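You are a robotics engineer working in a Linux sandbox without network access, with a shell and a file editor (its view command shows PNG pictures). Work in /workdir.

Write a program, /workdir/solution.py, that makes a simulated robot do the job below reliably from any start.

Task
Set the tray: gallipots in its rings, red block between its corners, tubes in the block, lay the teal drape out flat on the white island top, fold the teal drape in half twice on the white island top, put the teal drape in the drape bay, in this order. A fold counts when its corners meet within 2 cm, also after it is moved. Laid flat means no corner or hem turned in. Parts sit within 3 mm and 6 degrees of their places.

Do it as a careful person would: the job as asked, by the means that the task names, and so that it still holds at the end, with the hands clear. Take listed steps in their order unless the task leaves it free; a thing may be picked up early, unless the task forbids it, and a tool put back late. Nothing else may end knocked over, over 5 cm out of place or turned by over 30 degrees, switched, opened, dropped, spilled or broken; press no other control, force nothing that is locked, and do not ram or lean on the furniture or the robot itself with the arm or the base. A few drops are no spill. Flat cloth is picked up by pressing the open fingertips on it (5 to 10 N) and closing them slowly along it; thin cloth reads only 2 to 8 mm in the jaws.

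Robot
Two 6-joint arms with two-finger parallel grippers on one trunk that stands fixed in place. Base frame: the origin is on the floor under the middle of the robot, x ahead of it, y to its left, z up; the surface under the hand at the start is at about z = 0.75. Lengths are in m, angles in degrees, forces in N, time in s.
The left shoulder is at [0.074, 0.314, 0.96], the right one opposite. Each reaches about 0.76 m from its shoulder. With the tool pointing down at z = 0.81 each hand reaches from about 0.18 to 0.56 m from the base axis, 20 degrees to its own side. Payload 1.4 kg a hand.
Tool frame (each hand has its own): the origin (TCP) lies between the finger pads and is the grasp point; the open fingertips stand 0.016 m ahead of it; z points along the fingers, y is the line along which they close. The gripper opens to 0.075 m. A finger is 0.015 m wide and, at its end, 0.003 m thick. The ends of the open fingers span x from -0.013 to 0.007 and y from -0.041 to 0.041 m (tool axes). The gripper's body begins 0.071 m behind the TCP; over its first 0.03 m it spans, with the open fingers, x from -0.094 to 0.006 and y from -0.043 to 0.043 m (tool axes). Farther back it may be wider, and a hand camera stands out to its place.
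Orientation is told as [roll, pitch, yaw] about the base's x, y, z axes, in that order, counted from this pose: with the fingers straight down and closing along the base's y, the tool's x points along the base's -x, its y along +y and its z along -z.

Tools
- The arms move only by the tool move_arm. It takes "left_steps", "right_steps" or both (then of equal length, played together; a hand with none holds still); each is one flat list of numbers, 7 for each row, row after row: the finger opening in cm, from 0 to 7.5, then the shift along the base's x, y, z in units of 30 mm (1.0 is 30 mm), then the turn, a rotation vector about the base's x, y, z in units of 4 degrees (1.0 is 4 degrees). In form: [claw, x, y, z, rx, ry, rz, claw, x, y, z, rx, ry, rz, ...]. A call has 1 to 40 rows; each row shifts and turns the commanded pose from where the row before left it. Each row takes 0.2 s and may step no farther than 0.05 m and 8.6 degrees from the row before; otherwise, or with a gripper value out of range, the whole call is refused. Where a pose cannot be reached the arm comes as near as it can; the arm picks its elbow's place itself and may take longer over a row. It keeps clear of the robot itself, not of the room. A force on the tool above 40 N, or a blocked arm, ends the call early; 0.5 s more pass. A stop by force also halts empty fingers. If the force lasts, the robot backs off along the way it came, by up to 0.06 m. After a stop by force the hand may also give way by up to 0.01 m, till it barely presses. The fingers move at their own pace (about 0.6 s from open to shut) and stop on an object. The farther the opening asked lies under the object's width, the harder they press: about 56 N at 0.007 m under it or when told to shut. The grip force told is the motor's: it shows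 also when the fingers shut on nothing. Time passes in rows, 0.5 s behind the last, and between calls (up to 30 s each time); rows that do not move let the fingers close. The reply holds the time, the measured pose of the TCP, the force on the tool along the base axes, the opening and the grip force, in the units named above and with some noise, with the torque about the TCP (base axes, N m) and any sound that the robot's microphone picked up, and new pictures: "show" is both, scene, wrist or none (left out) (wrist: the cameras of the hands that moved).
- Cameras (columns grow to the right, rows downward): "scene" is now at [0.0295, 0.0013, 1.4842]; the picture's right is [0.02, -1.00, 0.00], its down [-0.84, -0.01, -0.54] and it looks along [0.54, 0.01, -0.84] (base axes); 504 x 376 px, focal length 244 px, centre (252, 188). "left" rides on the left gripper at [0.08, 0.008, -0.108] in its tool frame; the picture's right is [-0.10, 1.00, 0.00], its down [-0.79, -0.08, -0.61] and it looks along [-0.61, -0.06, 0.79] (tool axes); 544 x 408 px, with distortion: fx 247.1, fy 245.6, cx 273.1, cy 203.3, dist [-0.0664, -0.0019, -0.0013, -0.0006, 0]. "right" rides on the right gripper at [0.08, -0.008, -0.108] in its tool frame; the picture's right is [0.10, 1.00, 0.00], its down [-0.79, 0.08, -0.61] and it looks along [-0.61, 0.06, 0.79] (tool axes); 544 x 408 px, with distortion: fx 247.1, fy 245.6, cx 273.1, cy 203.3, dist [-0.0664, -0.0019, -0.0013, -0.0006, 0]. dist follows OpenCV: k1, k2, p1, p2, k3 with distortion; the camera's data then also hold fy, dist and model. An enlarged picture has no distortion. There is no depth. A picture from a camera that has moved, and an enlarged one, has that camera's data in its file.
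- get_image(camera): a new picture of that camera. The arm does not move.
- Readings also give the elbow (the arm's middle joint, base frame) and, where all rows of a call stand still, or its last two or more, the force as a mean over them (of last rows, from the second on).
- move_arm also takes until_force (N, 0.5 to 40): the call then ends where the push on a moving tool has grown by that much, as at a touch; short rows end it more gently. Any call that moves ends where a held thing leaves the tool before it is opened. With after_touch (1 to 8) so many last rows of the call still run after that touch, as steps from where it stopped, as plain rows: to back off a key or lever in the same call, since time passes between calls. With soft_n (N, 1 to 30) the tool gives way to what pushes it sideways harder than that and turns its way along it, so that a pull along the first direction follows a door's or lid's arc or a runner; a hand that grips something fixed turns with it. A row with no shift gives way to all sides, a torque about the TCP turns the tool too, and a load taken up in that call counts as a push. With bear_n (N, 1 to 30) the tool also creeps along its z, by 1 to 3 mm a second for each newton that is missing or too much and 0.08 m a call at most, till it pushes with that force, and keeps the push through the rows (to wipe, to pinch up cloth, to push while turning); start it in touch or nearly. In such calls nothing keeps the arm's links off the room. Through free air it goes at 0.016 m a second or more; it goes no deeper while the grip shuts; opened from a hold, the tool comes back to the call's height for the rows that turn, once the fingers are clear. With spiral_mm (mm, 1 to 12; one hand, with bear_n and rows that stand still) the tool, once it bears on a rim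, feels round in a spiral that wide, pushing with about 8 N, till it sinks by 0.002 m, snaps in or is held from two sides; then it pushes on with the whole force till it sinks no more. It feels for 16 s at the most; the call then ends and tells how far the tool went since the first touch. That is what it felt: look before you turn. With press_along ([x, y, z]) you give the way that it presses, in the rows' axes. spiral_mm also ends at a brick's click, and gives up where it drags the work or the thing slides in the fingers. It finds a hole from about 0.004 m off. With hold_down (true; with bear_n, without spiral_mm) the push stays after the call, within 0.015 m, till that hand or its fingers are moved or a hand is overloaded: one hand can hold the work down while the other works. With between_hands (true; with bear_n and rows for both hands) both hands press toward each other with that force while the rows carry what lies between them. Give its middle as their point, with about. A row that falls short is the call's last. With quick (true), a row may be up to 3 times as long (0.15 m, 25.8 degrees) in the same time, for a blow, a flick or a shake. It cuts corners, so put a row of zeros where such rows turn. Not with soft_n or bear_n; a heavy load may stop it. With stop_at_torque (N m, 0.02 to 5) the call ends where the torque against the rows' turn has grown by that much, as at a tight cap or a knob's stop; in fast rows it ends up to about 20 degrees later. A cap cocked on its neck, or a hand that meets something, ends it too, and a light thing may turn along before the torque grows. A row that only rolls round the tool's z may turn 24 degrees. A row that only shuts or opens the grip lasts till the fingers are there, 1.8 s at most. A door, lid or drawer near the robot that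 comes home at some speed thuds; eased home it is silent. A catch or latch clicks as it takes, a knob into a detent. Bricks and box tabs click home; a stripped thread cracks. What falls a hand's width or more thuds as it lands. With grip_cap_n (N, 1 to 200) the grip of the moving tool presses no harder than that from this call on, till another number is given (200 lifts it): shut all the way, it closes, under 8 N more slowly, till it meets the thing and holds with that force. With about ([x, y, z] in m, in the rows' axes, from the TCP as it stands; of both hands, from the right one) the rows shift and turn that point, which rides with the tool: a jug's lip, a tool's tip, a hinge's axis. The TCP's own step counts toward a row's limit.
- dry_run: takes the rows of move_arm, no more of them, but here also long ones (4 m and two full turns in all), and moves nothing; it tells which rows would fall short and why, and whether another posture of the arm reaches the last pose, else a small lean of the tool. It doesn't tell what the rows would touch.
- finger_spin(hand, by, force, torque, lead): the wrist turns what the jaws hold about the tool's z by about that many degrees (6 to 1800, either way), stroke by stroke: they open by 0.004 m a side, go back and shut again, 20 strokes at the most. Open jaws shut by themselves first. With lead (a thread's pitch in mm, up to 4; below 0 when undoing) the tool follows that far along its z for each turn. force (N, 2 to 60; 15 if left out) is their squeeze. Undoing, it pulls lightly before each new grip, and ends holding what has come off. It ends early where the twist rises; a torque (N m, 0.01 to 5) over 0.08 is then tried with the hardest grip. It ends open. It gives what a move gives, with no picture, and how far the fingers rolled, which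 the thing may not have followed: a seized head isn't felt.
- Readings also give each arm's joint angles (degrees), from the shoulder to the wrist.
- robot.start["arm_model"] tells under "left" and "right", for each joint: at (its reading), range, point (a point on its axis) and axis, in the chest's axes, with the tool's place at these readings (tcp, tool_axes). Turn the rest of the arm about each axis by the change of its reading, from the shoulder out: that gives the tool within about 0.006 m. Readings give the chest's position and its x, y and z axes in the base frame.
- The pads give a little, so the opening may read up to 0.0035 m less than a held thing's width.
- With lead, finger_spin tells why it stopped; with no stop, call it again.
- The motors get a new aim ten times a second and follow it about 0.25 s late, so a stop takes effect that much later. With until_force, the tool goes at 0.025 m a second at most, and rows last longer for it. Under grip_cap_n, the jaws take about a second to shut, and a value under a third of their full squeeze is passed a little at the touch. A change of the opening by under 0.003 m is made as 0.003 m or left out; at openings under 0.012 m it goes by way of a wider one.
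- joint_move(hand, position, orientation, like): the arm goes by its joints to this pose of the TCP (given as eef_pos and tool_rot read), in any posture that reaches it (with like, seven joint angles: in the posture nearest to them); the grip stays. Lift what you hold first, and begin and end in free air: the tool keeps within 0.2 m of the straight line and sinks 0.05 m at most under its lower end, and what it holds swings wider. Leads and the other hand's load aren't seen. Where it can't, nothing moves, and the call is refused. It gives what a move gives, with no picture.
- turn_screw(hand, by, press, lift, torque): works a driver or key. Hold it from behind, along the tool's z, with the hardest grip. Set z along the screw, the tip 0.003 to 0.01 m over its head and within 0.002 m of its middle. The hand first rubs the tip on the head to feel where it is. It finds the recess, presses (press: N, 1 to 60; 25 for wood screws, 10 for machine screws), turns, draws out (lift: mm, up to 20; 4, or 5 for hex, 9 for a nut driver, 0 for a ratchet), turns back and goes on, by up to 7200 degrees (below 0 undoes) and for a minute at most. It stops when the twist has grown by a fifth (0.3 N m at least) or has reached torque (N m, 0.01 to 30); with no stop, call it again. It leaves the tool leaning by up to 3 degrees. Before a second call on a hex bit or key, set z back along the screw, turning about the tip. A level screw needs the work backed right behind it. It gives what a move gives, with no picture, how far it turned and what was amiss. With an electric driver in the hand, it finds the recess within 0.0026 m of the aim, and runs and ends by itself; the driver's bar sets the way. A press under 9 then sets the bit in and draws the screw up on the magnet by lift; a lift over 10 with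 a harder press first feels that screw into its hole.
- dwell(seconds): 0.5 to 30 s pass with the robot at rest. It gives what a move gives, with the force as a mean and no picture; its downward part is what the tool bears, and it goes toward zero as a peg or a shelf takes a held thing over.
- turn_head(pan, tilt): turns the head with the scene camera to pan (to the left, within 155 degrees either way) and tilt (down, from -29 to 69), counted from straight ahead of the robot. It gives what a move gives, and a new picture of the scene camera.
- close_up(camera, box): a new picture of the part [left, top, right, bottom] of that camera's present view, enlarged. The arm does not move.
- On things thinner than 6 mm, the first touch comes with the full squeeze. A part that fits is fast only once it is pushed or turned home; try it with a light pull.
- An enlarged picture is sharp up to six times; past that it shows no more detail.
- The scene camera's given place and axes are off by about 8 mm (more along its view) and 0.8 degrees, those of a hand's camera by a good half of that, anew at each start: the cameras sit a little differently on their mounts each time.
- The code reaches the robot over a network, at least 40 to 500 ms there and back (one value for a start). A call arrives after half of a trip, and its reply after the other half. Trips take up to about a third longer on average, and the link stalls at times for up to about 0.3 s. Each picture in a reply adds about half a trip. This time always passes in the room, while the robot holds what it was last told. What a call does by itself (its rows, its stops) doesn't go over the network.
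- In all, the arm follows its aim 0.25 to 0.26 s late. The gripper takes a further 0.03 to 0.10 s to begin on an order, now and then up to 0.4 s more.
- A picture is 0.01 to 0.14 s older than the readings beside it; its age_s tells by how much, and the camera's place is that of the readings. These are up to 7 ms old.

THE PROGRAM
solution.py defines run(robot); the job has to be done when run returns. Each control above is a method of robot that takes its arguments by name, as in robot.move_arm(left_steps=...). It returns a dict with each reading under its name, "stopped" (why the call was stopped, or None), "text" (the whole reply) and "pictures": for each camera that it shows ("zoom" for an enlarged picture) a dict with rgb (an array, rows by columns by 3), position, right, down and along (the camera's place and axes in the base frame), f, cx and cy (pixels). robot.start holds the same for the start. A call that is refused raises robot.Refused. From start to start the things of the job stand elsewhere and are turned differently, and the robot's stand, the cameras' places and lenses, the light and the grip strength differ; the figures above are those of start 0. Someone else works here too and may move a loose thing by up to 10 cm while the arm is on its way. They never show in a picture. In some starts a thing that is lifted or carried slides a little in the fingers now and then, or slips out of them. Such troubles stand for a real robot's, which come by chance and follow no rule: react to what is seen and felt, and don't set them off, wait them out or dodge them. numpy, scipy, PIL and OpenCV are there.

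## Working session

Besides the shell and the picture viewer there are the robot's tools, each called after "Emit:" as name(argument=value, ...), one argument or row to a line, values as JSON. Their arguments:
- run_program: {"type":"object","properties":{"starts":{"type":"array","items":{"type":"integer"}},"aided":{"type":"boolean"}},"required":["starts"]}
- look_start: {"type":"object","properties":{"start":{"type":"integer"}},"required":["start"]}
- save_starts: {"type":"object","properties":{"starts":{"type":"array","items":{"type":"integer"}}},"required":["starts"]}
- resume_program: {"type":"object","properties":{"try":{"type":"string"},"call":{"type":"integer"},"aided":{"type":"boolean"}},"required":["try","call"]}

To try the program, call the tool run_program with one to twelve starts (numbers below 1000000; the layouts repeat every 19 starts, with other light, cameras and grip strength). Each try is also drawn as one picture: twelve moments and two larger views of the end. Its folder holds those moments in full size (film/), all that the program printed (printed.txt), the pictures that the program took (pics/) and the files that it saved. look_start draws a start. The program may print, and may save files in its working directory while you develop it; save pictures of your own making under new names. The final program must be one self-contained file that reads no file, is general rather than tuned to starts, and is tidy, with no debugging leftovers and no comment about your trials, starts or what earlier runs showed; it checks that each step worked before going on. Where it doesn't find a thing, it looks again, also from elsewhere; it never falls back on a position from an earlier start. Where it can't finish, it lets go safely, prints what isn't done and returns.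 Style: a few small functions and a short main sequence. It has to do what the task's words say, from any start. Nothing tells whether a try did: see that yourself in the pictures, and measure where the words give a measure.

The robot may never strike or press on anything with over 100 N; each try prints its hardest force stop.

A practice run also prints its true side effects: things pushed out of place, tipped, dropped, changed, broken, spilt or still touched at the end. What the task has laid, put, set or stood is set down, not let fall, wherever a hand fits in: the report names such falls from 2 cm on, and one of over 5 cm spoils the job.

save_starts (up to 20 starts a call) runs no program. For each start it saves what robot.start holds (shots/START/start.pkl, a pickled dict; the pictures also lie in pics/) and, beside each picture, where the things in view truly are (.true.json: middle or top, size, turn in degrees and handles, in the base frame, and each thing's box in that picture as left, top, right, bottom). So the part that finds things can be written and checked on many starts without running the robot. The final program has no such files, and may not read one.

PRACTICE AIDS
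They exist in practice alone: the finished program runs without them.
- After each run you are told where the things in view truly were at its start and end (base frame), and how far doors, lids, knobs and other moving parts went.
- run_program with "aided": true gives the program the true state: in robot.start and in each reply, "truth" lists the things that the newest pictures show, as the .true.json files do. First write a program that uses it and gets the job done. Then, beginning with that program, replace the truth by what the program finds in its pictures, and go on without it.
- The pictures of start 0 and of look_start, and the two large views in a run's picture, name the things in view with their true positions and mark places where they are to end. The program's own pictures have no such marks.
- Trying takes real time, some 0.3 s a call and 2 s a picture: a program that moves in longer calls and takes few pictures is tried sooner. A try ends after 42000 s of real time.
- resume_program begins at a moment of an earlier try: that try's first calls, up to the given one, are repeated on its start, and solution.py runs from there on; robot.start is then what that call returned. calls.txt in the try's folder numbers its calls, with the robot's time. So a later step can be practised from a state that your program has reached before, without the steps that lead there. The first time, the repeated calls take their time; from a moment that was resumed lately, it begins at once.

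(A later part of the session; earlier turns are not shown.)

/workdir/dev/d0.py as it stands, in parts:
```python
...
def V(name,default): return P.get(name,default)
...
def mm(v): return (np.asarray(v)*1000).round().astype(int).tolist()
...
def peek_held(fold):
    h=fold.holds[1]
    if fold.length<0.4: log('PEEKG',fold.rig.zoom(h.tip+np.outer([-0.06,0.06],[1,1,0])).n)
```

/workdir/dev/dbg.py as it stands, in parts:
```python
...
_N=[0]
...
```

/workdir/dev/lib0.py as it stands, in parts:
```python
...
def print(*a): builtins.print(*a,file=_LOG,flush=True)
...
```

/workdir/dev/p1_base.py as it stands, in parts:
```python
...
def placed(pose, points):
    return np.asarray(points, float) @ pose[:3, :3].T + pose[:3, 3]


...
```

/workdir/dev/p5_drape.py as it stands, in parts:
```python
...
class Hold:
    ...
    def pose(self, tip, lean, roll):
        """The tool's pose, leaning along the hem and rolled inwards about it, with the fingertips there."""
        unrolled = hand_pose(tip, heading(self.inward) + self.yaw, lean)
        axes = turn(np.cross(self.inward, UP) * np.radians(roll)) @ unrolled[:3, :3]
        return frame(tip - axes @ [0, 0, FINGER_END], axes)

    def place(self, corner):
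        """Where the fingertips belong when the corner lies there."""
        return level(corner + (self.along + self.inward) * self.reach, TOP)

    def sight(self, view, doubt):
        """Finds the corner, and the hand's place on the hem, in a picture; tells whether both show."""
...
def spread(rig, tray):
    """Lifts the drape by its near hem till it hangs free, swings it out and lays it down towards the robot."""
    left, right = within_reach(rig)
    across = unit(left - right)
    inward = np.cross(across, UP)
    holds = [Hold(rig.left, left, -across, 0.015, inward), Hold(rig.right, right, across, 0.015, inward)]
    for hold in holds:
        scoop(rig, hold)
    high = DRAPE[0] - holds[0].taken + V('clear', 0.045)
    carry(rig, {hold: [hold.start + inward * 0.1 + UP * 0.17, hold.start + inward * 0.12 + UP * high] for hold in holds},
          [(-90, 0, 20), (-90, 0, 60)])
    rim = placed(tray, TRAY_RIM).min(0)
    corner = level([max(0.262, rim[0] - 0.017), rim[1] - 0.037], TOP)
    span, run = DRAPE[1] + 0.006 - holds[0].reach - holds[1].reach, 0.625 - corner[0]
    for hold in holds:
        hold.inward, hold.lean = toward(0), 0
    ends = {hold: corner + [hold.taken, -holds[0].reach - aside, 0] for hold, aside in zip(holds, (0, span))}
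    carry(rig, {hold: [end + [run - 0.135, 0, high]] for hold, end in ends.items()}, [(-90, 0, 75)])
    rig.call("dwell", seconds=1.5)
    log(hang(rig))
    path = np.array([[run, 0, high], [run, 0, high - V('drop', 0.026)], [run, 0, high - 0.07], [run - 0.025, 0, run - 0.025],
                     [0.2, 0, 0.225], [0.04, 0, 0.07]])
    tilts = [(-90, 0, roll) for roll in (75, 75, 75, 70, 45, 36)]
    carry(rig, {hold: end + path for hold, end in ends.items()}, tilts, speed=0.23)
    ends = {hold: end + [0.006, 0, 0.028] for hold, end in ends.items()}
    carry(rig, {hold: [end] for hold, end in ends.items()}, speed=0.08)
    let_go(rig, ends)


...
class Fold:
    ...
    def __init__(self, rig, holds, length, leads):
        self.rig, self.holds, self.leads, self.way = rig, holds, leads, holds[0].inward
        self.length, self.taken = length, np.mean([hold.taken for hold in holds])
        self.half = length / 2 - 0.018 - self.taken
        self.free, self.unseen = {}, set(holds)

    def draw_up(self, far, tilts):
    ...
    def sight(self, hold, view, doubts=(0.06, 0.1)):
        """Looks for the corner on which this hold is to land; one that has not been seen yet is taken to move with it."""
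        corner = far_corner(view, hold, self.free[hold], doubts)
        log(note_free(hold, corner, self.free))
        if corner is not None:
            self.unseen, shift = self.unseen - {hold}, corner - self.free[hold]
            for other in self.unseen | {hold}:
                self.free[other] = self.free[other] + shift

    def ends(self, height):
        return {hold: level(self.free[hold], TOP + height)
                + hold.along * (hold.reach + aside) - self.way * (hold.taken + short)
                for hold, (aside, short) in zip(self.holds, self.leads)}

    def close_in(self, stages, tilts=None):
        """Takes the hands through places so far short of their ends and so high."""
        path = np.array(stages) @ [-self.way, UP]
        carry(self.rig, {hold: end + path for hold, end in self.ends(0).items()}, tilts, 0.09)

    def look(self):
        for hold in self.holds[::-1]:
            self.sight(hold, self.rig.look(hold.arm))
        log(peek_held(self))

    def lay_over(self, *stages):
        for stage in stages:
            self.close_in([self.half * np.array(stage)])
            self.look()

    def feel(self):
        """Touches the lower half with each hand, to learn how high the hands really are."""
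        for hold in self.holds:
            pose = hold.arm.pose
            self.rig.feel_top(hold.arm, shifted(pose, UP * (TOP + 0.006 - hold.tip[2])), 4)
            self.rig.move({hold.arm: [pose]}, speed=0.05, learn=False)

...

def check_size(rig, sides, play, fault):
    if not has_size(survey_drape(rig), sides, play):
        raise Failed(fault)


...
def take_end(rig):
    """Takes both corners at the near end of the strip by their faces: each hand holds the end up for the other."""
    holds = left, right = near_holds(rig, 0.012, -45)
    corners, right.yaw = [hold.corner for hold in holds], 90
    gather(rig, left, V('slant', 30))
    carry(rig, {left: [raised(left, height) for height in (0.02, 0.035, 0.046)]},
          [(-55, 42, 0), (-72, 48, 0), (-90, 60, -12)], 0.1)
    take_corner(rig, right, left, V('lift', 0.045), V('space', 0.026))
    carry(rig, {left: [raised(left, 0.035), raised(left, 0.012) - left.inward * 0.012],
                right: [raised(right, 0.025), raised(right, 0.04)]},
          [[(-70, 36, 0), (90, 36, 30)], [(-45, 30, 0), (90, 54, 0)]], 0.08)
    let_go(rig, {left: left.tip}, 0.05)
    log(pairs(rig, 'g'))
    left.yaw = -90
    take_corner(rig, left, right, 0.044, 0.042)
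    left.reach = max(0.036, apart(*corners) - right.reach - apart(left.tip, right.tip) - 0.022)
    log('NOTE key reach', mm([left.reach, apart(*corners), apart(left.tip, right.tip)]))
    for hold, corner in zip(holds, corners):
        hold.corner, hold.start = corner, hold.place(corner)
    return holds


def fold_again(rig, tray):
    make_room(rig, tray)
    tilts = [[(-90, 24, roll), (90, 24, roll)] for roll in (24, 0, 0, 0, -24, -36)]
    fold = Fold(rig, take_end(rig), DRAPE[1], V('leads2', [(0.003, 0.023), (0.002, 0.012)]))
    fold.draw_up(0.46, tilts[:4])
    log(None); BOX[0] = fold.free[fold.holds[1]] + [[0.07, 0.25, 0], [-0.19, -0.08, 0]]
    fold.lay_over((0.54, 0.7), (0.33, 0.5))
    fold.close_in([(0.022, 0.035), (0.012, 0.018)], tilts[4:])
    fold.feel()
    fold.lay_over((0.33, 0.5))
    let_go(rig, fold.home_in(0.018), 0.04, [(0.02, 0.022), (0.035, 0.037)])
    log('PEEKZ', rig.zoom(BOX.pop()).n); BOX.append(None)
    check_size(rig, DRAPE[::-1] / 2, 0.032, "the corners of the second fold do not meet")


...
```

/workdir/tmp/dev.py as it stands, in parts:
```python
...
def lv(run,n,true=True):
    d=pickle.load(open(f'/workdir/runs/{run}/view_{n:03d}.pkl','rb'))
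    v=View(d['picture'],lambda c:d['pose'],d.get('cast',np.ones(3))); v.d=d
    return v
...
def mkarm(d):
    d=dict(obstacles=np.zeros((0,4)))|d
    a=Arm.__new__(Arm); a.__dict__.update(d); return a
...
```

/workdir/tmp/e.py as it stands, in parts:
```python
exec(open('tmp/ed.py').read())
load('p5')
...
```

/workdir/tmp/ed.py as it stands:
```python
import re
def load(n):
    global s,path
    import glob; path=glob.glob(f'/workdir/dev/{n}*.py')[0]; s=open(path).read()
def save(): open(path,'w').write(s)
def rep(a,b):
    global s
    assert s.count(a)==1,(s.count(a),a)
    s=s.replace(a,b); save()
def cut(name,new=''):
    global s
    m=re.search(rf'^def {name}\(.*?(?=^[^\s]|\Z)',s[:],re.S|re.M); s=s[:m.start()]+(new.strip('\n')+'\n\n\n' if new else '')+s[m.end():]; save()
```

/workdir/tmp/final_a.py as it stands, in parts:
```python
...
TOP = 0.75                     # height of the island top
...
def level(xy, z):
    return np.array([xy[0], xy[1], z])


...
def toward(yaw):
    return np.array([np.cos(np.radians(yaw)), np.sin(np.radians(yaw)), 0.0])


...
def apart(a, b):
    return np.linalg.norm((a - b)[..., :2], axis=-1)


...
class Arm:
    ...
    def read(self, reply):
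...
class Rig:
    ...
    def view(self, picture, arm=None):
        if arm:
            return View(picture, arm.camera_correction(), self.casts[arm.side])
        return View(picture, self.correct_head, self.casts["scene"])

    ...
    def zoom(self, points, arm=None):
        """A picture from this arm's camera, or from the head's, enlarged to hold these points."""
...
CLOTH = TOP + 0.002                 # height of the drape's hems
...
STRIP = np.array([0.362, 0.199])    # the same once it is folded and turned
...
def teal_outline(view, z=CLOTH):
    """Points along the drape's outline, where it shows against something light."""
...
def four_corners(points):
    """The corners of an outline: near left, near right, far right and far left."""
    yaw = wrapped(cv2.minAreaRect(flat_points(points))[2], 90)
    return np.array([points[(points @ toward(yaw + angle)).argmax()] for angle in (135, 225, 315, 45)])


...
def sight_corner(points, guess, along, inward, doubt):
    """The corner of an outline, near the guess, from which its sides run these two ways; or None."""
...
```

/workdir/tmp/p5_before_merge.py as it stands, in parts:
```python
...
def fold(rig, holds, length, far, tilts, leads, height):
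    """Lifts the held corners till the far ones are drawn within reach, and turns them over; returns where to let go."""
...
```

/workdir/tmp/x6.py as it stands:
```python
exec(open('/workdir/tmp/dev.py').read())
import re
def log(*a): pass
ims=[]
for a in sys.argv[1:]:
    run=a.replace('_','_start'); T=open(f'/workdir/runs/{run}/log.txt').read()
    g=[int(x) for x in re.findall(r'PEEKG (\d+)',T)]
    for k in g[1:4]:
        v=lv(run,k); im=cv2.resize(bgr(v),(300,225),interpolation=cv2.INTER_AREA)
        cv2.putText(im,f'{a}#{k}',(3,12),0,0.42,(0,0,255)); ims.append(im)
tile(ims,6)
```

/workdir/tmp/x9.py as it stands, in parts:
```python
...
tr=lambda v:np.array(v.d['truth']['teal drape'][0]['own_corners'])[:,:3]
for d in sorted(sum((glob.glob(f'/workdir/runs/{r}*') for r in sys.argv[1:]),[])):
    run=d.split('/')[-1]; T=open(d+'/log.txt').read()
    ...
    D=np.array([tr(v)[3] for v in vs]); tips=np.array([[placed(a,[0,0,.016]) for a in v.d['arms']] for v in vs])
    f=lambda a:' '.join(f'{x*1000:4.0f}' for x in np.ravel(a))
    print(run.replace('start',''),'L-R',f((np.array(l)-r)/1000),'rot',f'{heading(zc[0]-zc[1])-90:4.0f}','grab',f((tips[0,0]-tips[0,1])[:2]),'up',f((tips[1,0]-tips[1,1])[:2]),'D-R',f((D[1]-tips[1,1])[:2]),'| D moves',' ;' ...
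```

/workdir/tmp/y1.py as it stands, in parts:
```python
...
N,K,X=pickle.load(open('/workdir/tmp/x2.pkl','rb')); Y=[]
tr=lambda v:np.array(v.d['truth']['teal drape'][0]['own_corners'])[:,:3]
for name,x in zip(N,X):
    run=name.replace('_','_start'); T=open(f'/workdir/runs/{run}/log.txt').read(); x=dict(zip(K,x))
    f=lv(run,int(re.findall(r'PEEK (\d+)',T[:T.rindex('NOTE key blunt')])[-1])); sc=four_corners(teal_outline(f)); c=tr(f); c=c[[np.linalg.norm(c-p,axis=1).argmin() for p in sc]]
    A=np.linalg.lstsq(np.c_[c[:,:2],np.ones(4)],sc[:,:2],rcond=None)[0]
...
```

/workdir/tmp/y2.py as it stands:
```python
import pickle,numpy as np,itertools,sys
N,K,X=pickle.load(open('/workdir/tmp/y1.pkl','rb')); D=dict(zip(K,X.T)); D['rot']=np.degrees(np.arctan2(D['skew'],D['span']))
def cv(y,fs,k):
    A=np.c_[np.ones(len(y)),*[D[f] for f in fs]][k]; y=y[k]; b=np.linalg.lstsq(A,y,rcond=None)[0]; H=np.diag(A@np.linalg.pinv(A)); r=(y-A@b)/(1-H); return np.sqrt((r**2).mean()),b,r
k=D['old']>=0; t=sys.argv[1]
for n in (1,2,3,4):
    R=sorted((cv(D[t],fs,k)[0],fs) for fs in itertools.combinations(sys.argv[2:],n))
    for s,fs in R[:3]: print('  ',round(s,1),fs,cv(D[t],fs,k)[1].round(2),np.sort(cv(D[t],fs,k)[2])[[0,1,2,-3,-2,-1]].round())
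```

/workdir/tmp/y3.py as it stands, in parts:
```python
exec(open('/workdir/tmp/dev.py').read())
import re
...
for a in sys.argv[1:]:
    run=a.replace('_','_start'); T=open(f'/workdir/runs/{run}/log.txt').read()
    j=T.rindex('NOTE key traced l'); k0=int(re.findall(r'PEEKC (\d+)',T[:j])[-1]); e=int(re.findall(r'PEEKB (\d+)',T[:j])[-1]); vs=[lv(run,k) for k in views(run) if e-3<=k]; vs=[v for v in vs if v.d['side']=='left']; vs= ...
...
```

View /workdir/tmp/m.png

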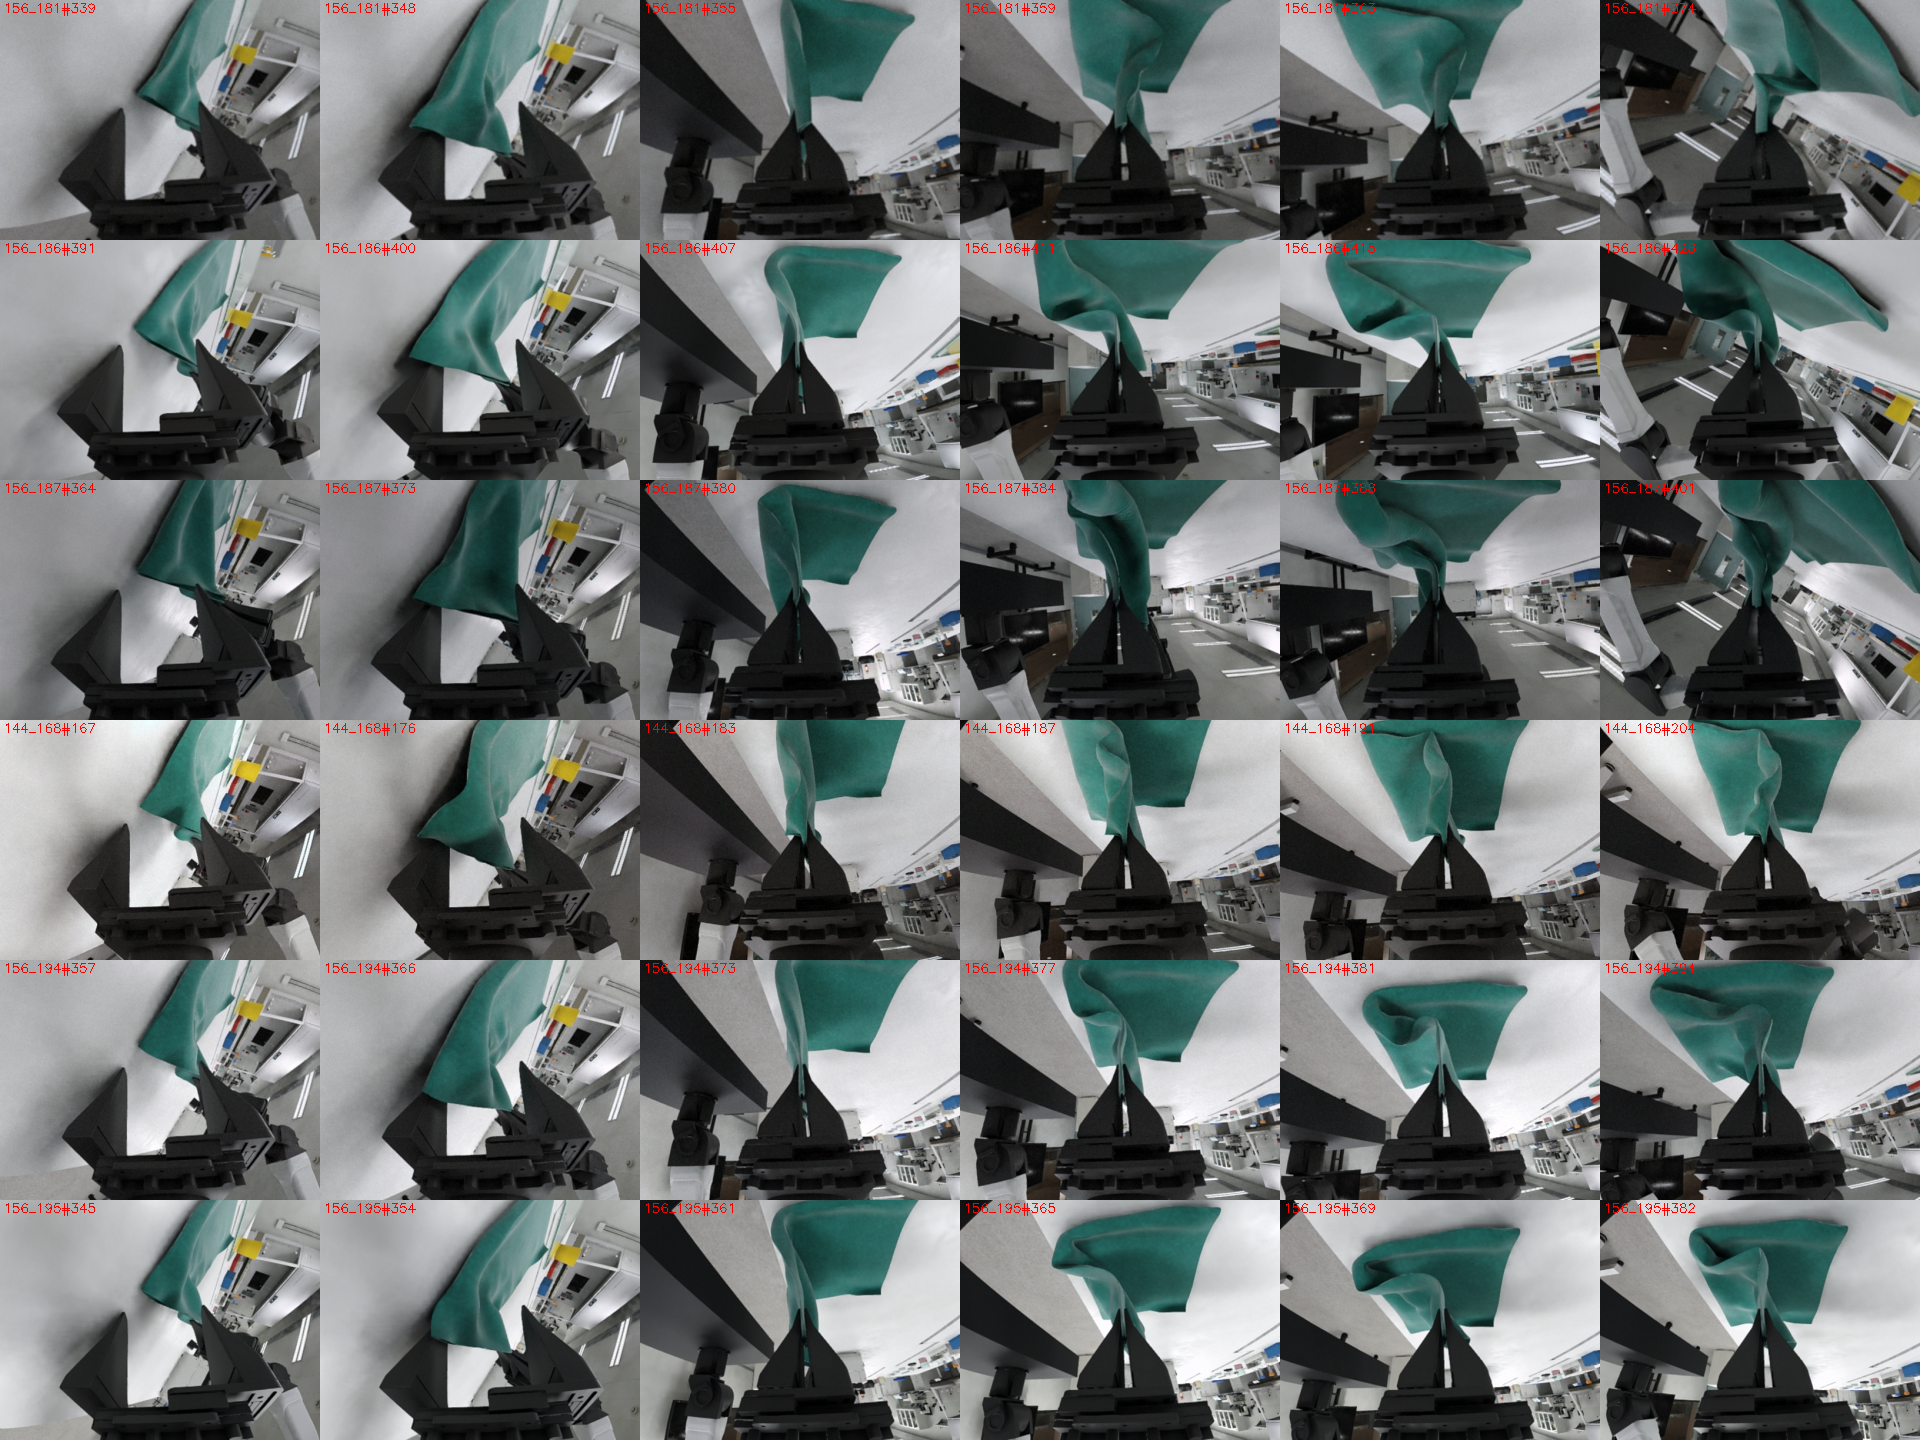

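```bash
cd /workdir && cat > tmp/y4.py <<'E'
exec(open('/workdir/tmp/dev.py').read())
import re,warnings; warnings.simplefilter('ignore')
def log(*a): pass
tr=lambda v:np.array(v.d['truth']['teal drape'][0]['own_corners'])[:,:3]
f=lambda a:'     None' if a is None else ' '.join(f'{x*1000:4.0f}' for x in np.ravel(a)); E=[]
for d in sorted(sum((glob.glob(f'/workdir/runs/{r}*') for r in sys.argv[1:]),[])):
    run=d.split('/')[-1]; T=open(d+'/log.txt').read()
    if 'PEEKG' not in T: continue
    v=lv(run,int(re.findall(r'PEEK (\d+)',T[:T.rindex('NOTE key blunt')])[-1])); sc=four_corners(teal_outline(v)); c=tr(v); c=c[[np.linalg.norm(c-p,axis=1).argmin() for p in sc]]
    A=np.linalg.lstsq(np.c_[c[:,:2],np.ones(4)],sc[:,:2],rcond=None)[0]; out=[]; sl=[]
    for g in map(int,re.findall(r'PEEKG (\d+)',T)):
        v=lv(run,g); c=tr(v); AD=level(np.r_[c[[0,3],:2].mean(0),1]@A,CLOTH); p=teal_outline(v)
        l=lv(run,g-1); r=lv(run,g-2); sl.append(f"{(l.pose[2,3]-TOP)*1000:3.0f}/{np.degrees(np.arcsin(-l.d['arms'][0][1,2])):2.0f}")
        q=p[apart(p,AD)<0.03]; e=q[(q@[1,-1,0]).argmax()]-AD if len(q) else None
        s=sight_corner(p,AD,toward(90),-toward(0),0.03); out.append(f(e[:2] if e is not None else e)+' /'+f(None if s is None else (s-AD)[:2]))
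    print(run.replace('start',''),f(AD[1]),' |'.join(out),'  Lcam',*sl)
E
python3 tmp/y4.py 148 156
```

```text
148_169 -295    7   -8 /     None |  10   -7 /   6   -6 |  10   -8 /   6   -7 |   6   -5 /   4   -7   Lcam 228/24 185/24 158/24 159/25
148_170 -294   -2   -4 /     None |  12   -5 /   7   -4 |  12   -5 /   8   -4 |   9   -6 /     None   Lcam 233/24 190/24 163/24 160/24
148_171 -282   12   -3 /     None |  12   -4 /   6   -3 |   6   14 /     None |   5   -7 /     None   Lcam 224/23 181/23 129/35 125/35
148_172 -302   11   -7 /     None |  10   -7 /   5   -7 |   4  -28 /     None |   2  -19 /     None   Lcam 229/25 185/24 159/24 156/24
148_173 -307      None /     None |     None /     None |  14   -7 /   8  -10 |   9   -6 /   4  -10   Lcam 236/24 190/23 158/23 162/24
148_174 -276  -15   -4 /     None |   8   -1 /   7   -4 |  -8  -23 /     None |  -4  -23 /     None   Lcam 229/24 187/24 158/24  99/42
148_175 -298      None /     None |  11   -8 /   4   -9 |  11   -8 /   4   -9 |  -2  -16 /     None   Lcam 221/25 183/25 124/35 148/24
148_176 -288    9   -5 /   8   -3 |   9   -6 /   8   -8 |   9   -6 /   8   -5 |   7  -15 /   8  -26   Lcam 225/24 183/24 156/24 154/24
148_177 -290   10   -7 /   7   -4 |  10   -7 /   8   -5 |  10   -7 /   8  -18 |   4  -15 /     None   Lcam 226/24 186/24 156/24 156/24
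148_178 -285    4   -4 /   2   -3 |  13   -5 /   7   -4 |  12   -5 /   7   -7 |   6   -5 /   8  -10   Lcam 233/24 185/24 159/24 165/24
148_180 -358      None /     None |   6   -5 /   5   -5 |   2  -23 /     None |   1  -22 /     None   Lcam 227/24 172/30 114/42  68/58
156_181 -356    9   -9 /   8   -4 |  22  -21 /     None |  10  -10 /   9  -12 |   8   -7 /     None   Lcam 220/24 152/36 129/37  60/58
156_182 -280    6   -8 /     None |   5   -8 /     None |   4   -8 /   3   -8 |   3    0 /   4  -15   Lcam 216/24 175/24 148/24 149/25
156_183 -271      None /     None |   9   -1 /     None |   8    1 /     None | -15  -25 /     None   Lcam 226/24 180/24 124/36 102/41
156_184 -271    9   -5 /   8   -4 |   8   -5 /   9   -4 |   8   -5 /     None |   7   -4 /     None   Lcam 230/24 190/24 160/24 159/25
156_185 -351   -3   -4 /     None |  11   -1 /   9   -4 |  11   -1 /   9   -1 |  -3  -17 /     None   Lcam 225/24 171/31 131/37  61/58
156_186 -370   13   -6 /   8   -2 |   0  -30 /     None |   0  -24 /     None |   9  -14 /     None   Lcam 225/24 124/48 111/43  60/59
156_187 -367    9   -2 /     None |     None /     None |   5   -9 /     None |  26  -14 /     None   Lcam 221/24 104/53  80/53  47/62
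156_188 -316   11   -6 /   7   -2 |  10   -6 /   8   -4 |   8  -12 /     None |   7  -18 /     None   Lcam 227/24 181/23 141/30 143/24
156_191 -313   11   -9 /   8   -5 |  11   -9 /   8   -7 |  17   -7 /  18  -23 |   9  -17 /     None   Lcam 226/24 183/23 143/30 160/25
156_193 -261      None /     None |  11   -0 /   3   -8 |  11   -0 /   3   -9 |   6    0 /     None   Lcam 222/24 178/24 150/24  89/51
156_194 -319      None /     None |  13   -7 /   7   -4 |  12   -7 /     None |   5   -7 /     None   Lcam 226/24 169/30 155/24 140/30
156_195 -280   12   -4 /     None |  12   -4 /   7   -5 |  12   -4 /   6   -6 |   5   -9 /   6  -29   Lcam 219/24 176/24 147/24 154/24
```

```bash
cd /workdir && sed 's/g\[1:4\]/g[:1]/' tmp/x6.py > tmp/x6b.py && python3 tmp/x6b.py 156_181 156_182 156_183 156_184 156_185 156_186 156_187 156_188 156_191 156_193 156_194 156_195 148_173 148_169 148_170 148_171 148_172 148_174 148_175 148_176 148_177 148_178 148_180
```

```text
(no output)
```

View /workdir/tmp/m.png

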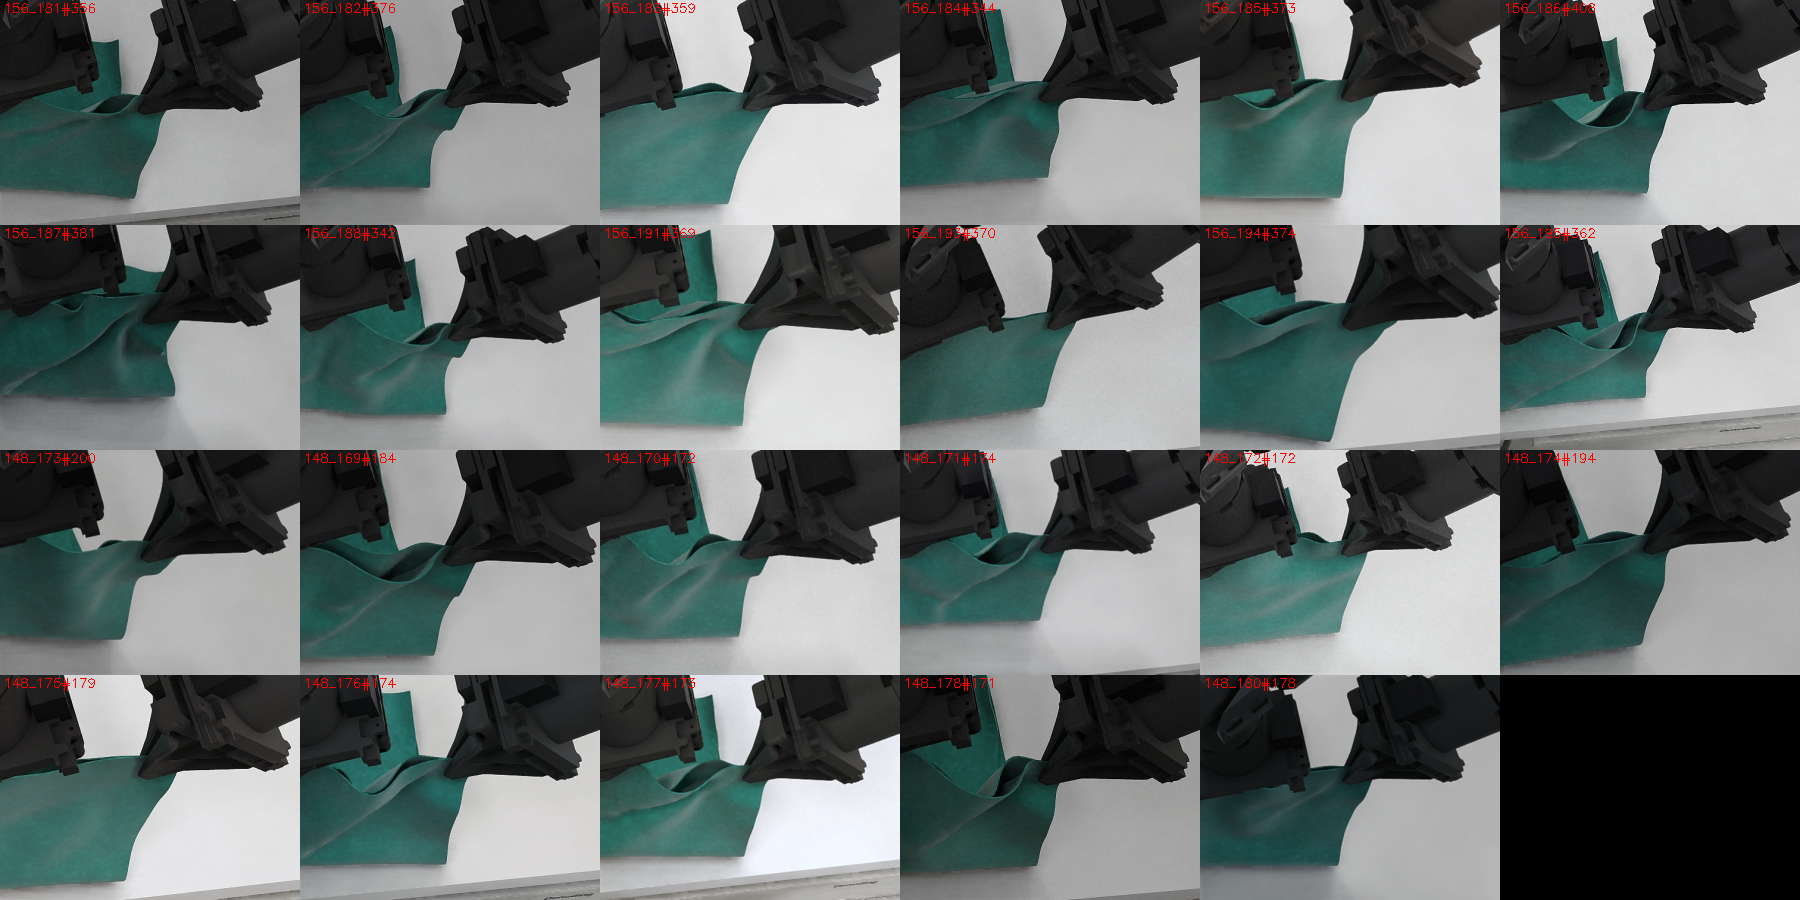

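```bash
cd /workdir && sed -n '/^class Arm/,/^class View/p' dev/p1_base.py | grep -n -A14 "def correct_by\|def pose\|def learn_lead" | head -60; cat > tmp/y5.py <<'E'
exec(open('/workdir/tmp/dev.py').read())
import re
Y=[]
for d in sorted(sum((glob.glob(f'/workdir/runs/{r}*') for r in sys.argv[1:]),[])):
    run=d.split('/')[-1]; T=open(d+'/log.txt').read()
    if 'PEEKG' not in T: continue
    g=list(map(int,re.findall(r'PEEKG (\d+)',T))); a,b=lv(run,g[2]),lv(run,g[3]); y=[]
    for i in (0,1):
        A,B=mkarm(a.d['state'][i]),mkarm(b.d['state'][i]); A.angles=B.angles; y+=list((placed(B.pose,[0,0,.016])-placed(A.pose,[0,0,.016]))*1000)
    Y.append(y); print(run,np.round(y))
print(np.mean(Y,0),np.std(Y,0))
E
python3 tmp/y5.py 148 156
```

```text
98:    def pose(self):
99-        return self.true_tool(self.angles, self.told, self.offsets)
100-
101-    @property
102-    def point(self):
103-        return self.pose[:3, 3]
104-
105:    def correct_by(self, shift):
106-        """Takes it that the tool truly lies shifted by so much from where it was thought to be."""
107-        self.offsets = self.offsets + damped_solve(self.forward(self.angles)[1], np.r_[shift, 0, 0, 0], 0.02)
108-
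109-    def camera_correction(self):
110-        """A function from the camera's told pose to its true one, for the present posture."""
111-        angles, told = self.angles, self.told
112-
113-        def correct(camera, errors=None):
114-            errors = np.r_[self.offsets, self.mount] if errors is None else errors
115-            on_tool = shifted(np.linalg.inv(told) @ camera, errors[6:9], errors[9:])
116-            return self.true_tool(angles, told, errors[:6]) @ on_tool
117-        return correct
118-
119-    def aims(self, poses, push):
--
132:    def learn_lead(self):
133-        self.aim = self.angles + np.clip(self.aim - self.angles, -0.035, 0.035)
134-        short = np.clip(self.goal - self.angles, -0.01, 0.01) * 0.6
135-        self.lead += np.outer([1, 0], short * (self.way < -0.5)) + np.outer([0, 1], short * (self.way > 0.5))
136-        self.lead = np.clip(self.lead, np.array([-3 * FRICTION, -FRICTION]), np.array([FRICTION, 3 * FRICTION]))
137-
138-    def row(self, aim, opening):
139-        step = gap(self.forward(self.aim)[0], self.forward(aim)[0])
140-        self.aim = aim
141-        return [opening * 100, *(step[:3] / 0.03), *(np.degrees(step[3:]) / 4)]
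142-
143-
144-def ball_gap(some, others):
145-    gaps = np.linalg.norm(some[:, None, :3] - others[:, :3], axis=2) - some[:, 3:] - others[:, 3]
146-    return gaps.min(initial=1.0)
148_start169 [ 1. -2.  5.  3. -9.  5.]
148_start170 [-2. -2. -4.  4.  1. -3.]
148_start171 [  1.  -2.   4.  -3. -28.  -0.]
148_start172 [  2.   4.  -4. -13.   5.  -3.]
148_start173 [ 5. -3.  7.  4.  2.  5.]
148_start174 [ -0.  10. -11.  -0.   1.  -3.]
148_start175 [ 0.  1.  1. -0.  2.  3.]
148_start176 [ 0.  2. -2. -1. -5.  1.]
148_start177 [  2.   1.  -0. -11.  -4.  -1.]
148_start178 [ 0. -3.  7. -5. -8. -8.]
148_start180 [  1.  -2.   4. -16.   8.   2.]
156_start181 [ 2.  2. -7. -1.  1. -2.]
156_start182 [ 4. -1.  4. -2.  1.  0.]
156_start183 [ -0.   4.  -1.   5. -13.  -3.]
156_start184 [ 7. -4.  1. -6. -6. -3.]
156_start185 [  0.   7.  -3.   2. -14.  -1.]
156_start186 [ 2.  8. -2.  2.  1. -3.]
156_start187 [ 2. -0.  3. -2.  0. -5.]
156_start188 [ -1.   1. -13. -16.  -1.   9.]
156_start191 [  9.  -3.   4. -18. -12.  -2.]
156_start193 [-2.  6. -3.  5. 10. -8.]
156_start194 [ 24. -16.  -3.  -1.   3.   0.]
156_start195 [ 2. -2.  9. -4. -1. -5.]
[ 2.5277  0.3037 -0.1238 -3.2837 -2.8975 -1.1294] [5.1667 5.1034 5.5515 6.8333 8.2326 3.884 ]
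```

```bash
cd /workdir && python3 - <<'E'
s=open('tmp/y1.py').read()
s=s.replace("    Y.append(","""    for a in (-15,-5,5):
        q=p[(p[:,0]-((tip-AD)@M)[0]>a)&(p[:,0]<40),1]; x[f't{a}']=np.min(q)
    Y.append(""")
open('tmp/y1.py','w').write(s)
E
python3 tmp/y1.py | tail -4; python3 tmp/y2.py m_y e25 t-15 t-5 t5 lean rot;  python3 tmp/y2.py m_y t-5 lean rot sp0; python3 tmp/y2.py m_x t-5 lean rot sp0 sly
```

```text
mean      -3.8  -5.1  -0.0  31.7   1.3  -0.7 -11.2 -12.5 -17.3 -22.2 -22.1 -22.1
std        8.6   8.3   4.5   6.1   6.4   6.0   6.0   7.8  11.4   8.2   8.3   8.3
corr      1.00  0.89  0.33 -0.26  0.38  0.25  0.35  0.11 -0.11  0.85  0.85  0.85
c.BCD     0.89  1.00 -0.04 -0.42  0.12  0.28  0.40  0.25  0.09  0.85  0.85  0.85
   4.7 ('t5',) [15.67  0.88] [-8. -7. -7.  8.  9. 15.]
   4.7 ('t-5',) [15.77  0.88] [-8. -7. -7.  8.  9. 15.]
   4.7 ('t-15',) [15.95  0.89] [-8. -8. -7.  8.  9. 15.]
   3.9 ('t-5', 'rot') [12.1   0.85 -0.49] [-8. -8. -7.  6.  7. 13.]
   3.9 ('t5', 'rot') [12.02  0.85 -0.48] [-8. -8. -7.  6.  7. 13.]
   3.9 ('t-15', 'rot') [12.25  0.86 -0.5 ] [-8. -8. -7.  6.  7. 13.]
   3.7 ('t-5', 'lean', 'rot') [19.6   0.83 -0.25 -0.49] [-7. -7. -6.  6.  8. 12.]
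   3.7 ('t5', 'lean', 'rot') [19.57  0.83 -0.25 -0.49] [-7. -7. -6.  6.  8. 12.]
   3.7 ('t-15', 'lean', 'rot') [19.73  0.84 -0.25 -0.5 ] [-7. -7. -6.  6.  8. 12.]
   3.8 ('t-15', 't-5', 'lean', 'rot') [19.56 -0.22  1.06 -0.25 -0.49] [-7. -7. -6.  6.  8. 12.]
   3.8 ('t-15', 't5', 'lean', 'rot') [19.6   0.11  0.72 -0.25 -0.49] [-7. -7. -6.  6.  8. 12.]
   3.8 ('e25', 't-5', 'lean', 'rot') [19.14 -0.59  1.41 -0.23 -0.5 ] [-7. -7. -7.  5.  8. 12.]
   4.7 ('t-5',) [15.77  0.88] [-8. -7. -7.  8.  9. 15.]
   8.2 ('rot',) [-7.6  -0.63] [-23. -19. -16.  12.  16.  20.]
   8.6 ('lean',) [ 7.7  -0.36] [-24. -19. -18.  13.  14.  20.]
   3.9 ('t-5', 'rot') [12.1   0.85 -0.49] [-8. -8. -7.  6.  7. 13.]
   4.5 ('t-5', 'lean') [23.16  0.87 -0.25] [-10.  -7.  -7.   8.   9.  14.]
   4.7 ('t-5', 'sp0') [26.01  0.9  -0.08] [-8. -8. -7.  8.  8. 15.]
   3.7 ('t-5', 'lean', 'rot') [19.6   0.83 -0.25 -0.49] [-7. -7. -6.  6.  8. 12.]
   3.8 ('t-5', 'rot', 'sp0') [29.16  0.88 -0.54 -0.14] [-7. -7. -7.  6.  7. 12.]
   4.5 ('t-5', 'lean', 'sp0') [38.39  0.89 -0.28 -0.11] [-10.  -9.  -8.   7.   8.  13.]
   3.3 ('t-5', 'lean', 'rot', 'sp0') [42.65  0.87 -0.3  -0.56 -0.17] [-7. -5. -5.  7.  7. 11.]
   4.2 ('sly',) [10.67 -0.58] [-15.  -8.  -7.   7.   7.   8.]
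   4.3 ('lean',) [12.65 -0.34] [-16.  -9.  -7.   7.   7.   9.]
   4.5 ('t-5',) [6.15 0.19] [-13. -12.  -6.   8.   8.   9.]
   4.1 ('t-5', 'sly') [13.45  0.16 -0.54] [-14.  -8.  -6.   6.   7.   9.]
   4.1 ('t-5', 'lean') [15.6   0.17 -0.31] [-14.  -9.  -6.   5.   7.  10.]
   4.2 ('rot', 'sly') [10.08 -0.09 -0.58] [-15.  -8.  -7.   7.   7.   8.]
   4.1 ('t-5', 'rot', 'sly') [12.92  0.15 -0.07 -0.54] [-14.  -8.  -6.   6.   7.  10.]
   4.1 ('t-5', 'lean', 'rot') [15.06  0.16 -0.31 -0.07] [-14.  -9.  -5.   6.   7.  11.]
   4.1 ('t-5', 'lean', 'sly') [12.94  0.15  0.05 -0.62] [-14.  -8.  -6.   6.   7.  10.]
   4.2 ('t-5', 'lean', 'rot', 'sly') [12.48  0.15  0.05 -0.07 -0.61] [-14.  -8.  -6.   6.   7.  10.]
   4.3 ('t-5', 'rot', 'sp0', 'sly') [13.37  0.15 -0.07 -0.   -0.54] [-16.  -9.  -6.   6.   7.  10.]
   4.4 ('t-5', 'lean', 'sp0', 'sly') [12.39  0.15  0.05  0.   -0.61] [-16.  -9.  -6.   6.   7.  10.]
```

```bash
cd /workdir && cp dev/p5_drape.py tmp/p5_w33.py && python3 - <<'E'
exec(open('tmp/ed.py').read())
load('p5')
rep("""        self.free, self.unseen = {}, set(holds)
""","""        self.free, self.unseen, self.mark = {}, set(holds), None
""")
rep("""        if corner is not None:
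            self.unseen, shift""","""        if corner is not None and view.pose[2, 3] > TOP + 0.085:
            self.unseen, shift""")
rep("""            self.sight(hold, self.rig.look(hold.arm))
        log(peek_held(self))
""","""            self.sight(hold, self.rig.look(hold.arm))
""")
i=s.index("    def feel(self):"); j=s.index("def check_size(")
s=s[:i]+'''    def from_head(self):
        """The outline about the right free corner, as the head sees it between the hands."""
        corner = self.free[self.holds[1]]
        points = teal_outline(self.rig.zoom(corner + np.outer([-0.07, 0.07], [1, 1, 0])))
        log('PEEKG', _N[0])
        return points[apart(points, corner) < 0.08]

    def mark_corner(self):
        """Notes where the head sees the right free corner, if nothing hides it."""
        right, points = self.holds[1], self.from_head()
        corner = sight_corner(points, self.free[right], right.along, -self.way, 0.04)
        if corner is not None and apart(points, corner).min() < 0.003:
            self.mark = corner
            log('NOTE mark', mm(corner[:2]))

    def overhang(self):
        """How much too far to the right of the marked corner the head sees the held edge."""
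        (left, right), points = self.holds, self.from_head()
        edge = (points[(points - right.tip) @ self.way > -0.005] - self.mark) @ right.along
        return 0.24 * (left.tip - right.tip) @ self.way - V('hang', 0.0105) - edge.min(initial=0)

    def home_in(self, height):
        """Lands by sight of the loose corners, anew from above if far off; returns the hands' ends."""
        descent = [*self.half * np.array([(0.7, 0.9), (0.33, 0.5)]), (0.022, 0.035)]
        right, stages, bias = self.holds[1], [], 0
        for tries_left in range(3, -1, -1):
            self.close_in([*stages, (0, height)])
            points = teal_outline(self.rig.look(right.arm))
            points = points[apart(points, self.free[right]) < 0.055]
            if not len(points):
                break
            corner, lean = points[(points @ (right.along - self.way / 2)).argmin()], right.arm.pose[:3, 2] @ right.along
            end = corner + right.along * (0.008 + 0.045 * lean) - self.way * (0.039 - 0.02 * lean)
            if self.mark is not None:
                bias, self.mark = np.clip(0.8 * (self.overhang() - (end - right.tip) @ right.along), -0.018, 0.018), None
            end = end + right.along * bias
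            shift, off = level(end - self.ends(0)[right], 0), apart(end, right.tip)
            self.free = {hold: corner + shift for hold, corner in self.free.items()}
            log('NOTE key home', mm(end - right.tip)[:2], 'bias', mm(bias))
            if off < 0.004:
                break
            stages = descent if off > 0.008 and tries_left > 1 else []
        return self.ends(height)


'''+s[j:]; save()
rep("""    for hold, corner in zip(holds, corners):
        hold.corner, hold.start = corner, hold.place(corner)
""","""    for hold in holds:
        hold.corner = np.mean(corners, 0) - hold.along * STRIP[1] / 2
        hold.start = level(hold.corner + hold.along * hold.reach + hold.inward * right.reach, TOP)
""")
rep("""    fold.lay_over((0.54, 0.7), (0.33, 0.5))
    fold.close_in([(0.022, 0.035), (0.012, 0.018)], tilts[4:])
    fold.feel()
    fold.lay_over((0.33, 0.5))
""","""    for stage in ((0.68, 0.8), (0.54, 0.68), (0.35, 0.5)):
        fold.lay_over(stage)
        fold.mark_corner()
    fold.close_in([(0.022, 0.035), (0.006, 0.02)], tilts[4:])
""")
E
grep -n "def put" -A48 dev/p3_parts.py
```

```text
368:def put(rig, arm, part, held, tray, goal):
369-    """Lowers the held part into its place, looking at both on the way; begins anew if it catches on the rim."""
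370-    doubts = [0.004, 0.002, 0.004, 0.02, 0.05, 0.02]
371-    for _ in range(8):
372-        for looks in range(6):
373-            seen, tray = watch(rig, part, arm.pose @ held, tray, goal, doubts, part is TUBE)
374-            held = held if seen is None else np.linalg.inv(arm.pose) @ seen
375-            mouth, foot = placed(tray @ goal, UP * part.sunk), held[:3, 3]
376-            arc = levers_of(arm, mouth)[:, 1] / levers_of(arm, mouth)[2, 1]
377-            if not looks:
378-                over, lean = upright(mouth, heading((tray @ goal)[:3, 0])), toward(arm.bearing(mouth) - 90) * 0.055
379-                rig.move({arm: [shifted(over, arc * 0.013, lean * (part is TUBE)) @ np.linalg.inv(held)]}, speed=0.05)
380-            trials = line_up(rig, arm, foot, mouth, 0.0004 + 0.0001 * looks if part is TUBE and looks else 0.001)
381-            check_held(arm, part)
382-            if looks and (not trials or part is not TUBE):
383-                break
384-        point, depth = placed(arm.pose, foot), min(part.sunk, 0.008)
385-        if sink(rig, arm, foot, [point - arc * (point[2] - mouth[2] + 0.0015), mouth - UP * depth]) < depth / 2:
386-            sink(rig, arm, foot, [mouth - UP * (part.sunk - 0.001)])
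387-            return tray
388-        rig.move({arm: [shifted(arm.pose, UP * 0.022)]}, speed=0.05, learn=False)
389-    raise Failed(f"the {part.name} does not go into its place")
390-
391-
392-def stands_in_hole(rig, arm, tray, goal):
393-    """Whether this hand sees a tube's tint straight over the hole."""
394-    view = rig.zoom(around(placed(tray @ goal, UP * 0.02), 0.055), arm)
395-    axis = placed(sight_hole(view, tray, goal[:3, 3]) @ goal, [np.outer(np.linspace(0.028, 0.036, 5), UP)])
396-    log('NOTE sits tube', np.median(view.sample(pinkness(view), axis)))
397-    return np.median(view.sample(pinkness(view), axis)) > 0.18
398-
399-
400-def sits(rig, arm, part, tray, goal):
401-    """Lets go of the part, and tells whether it stands in its place; one that leans on the rim is nudged in."""
402-    hand, top = arm.pose, frame(UP * part.size[2])
403-    for _ in range(4):
404-        rig.grip([arm], min(0.072, part.size[1] * 1.3))
405-        rig.move({arm: [shifted(hand, UP * 0.035)]}, speed=0.05, learn=False)
406-        if part is TUBE:
407-            return all(stands_in_hole(rig, eye, tray, goal) for eye in rig.arms)
408-        pose, tray = watch(rig, part, tray @ goal, tray, goal, [0.004, 0.004, 0.0002, 0.1, 0.1, 0.1], True)
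409-        off = np.ones(6) if pose is None else gap(tray @ goal @ top, pose @ top)
410-        log('NOTE sits', (off * ([1000] * 3 + [57.3] * 3)).round(1))
411-        if np.linalg.norm(off[:2]) < 0.002 and np.linalg.norm(off[3:]) < 0.085:
412-            return True
413-        if np.linalg.norm(off[:2]) > 0.008:
414-            break
415-        log('NOTE key nudge')
416-        rig.move({arm: [hand]}, speed=0.05, learn=False)
```

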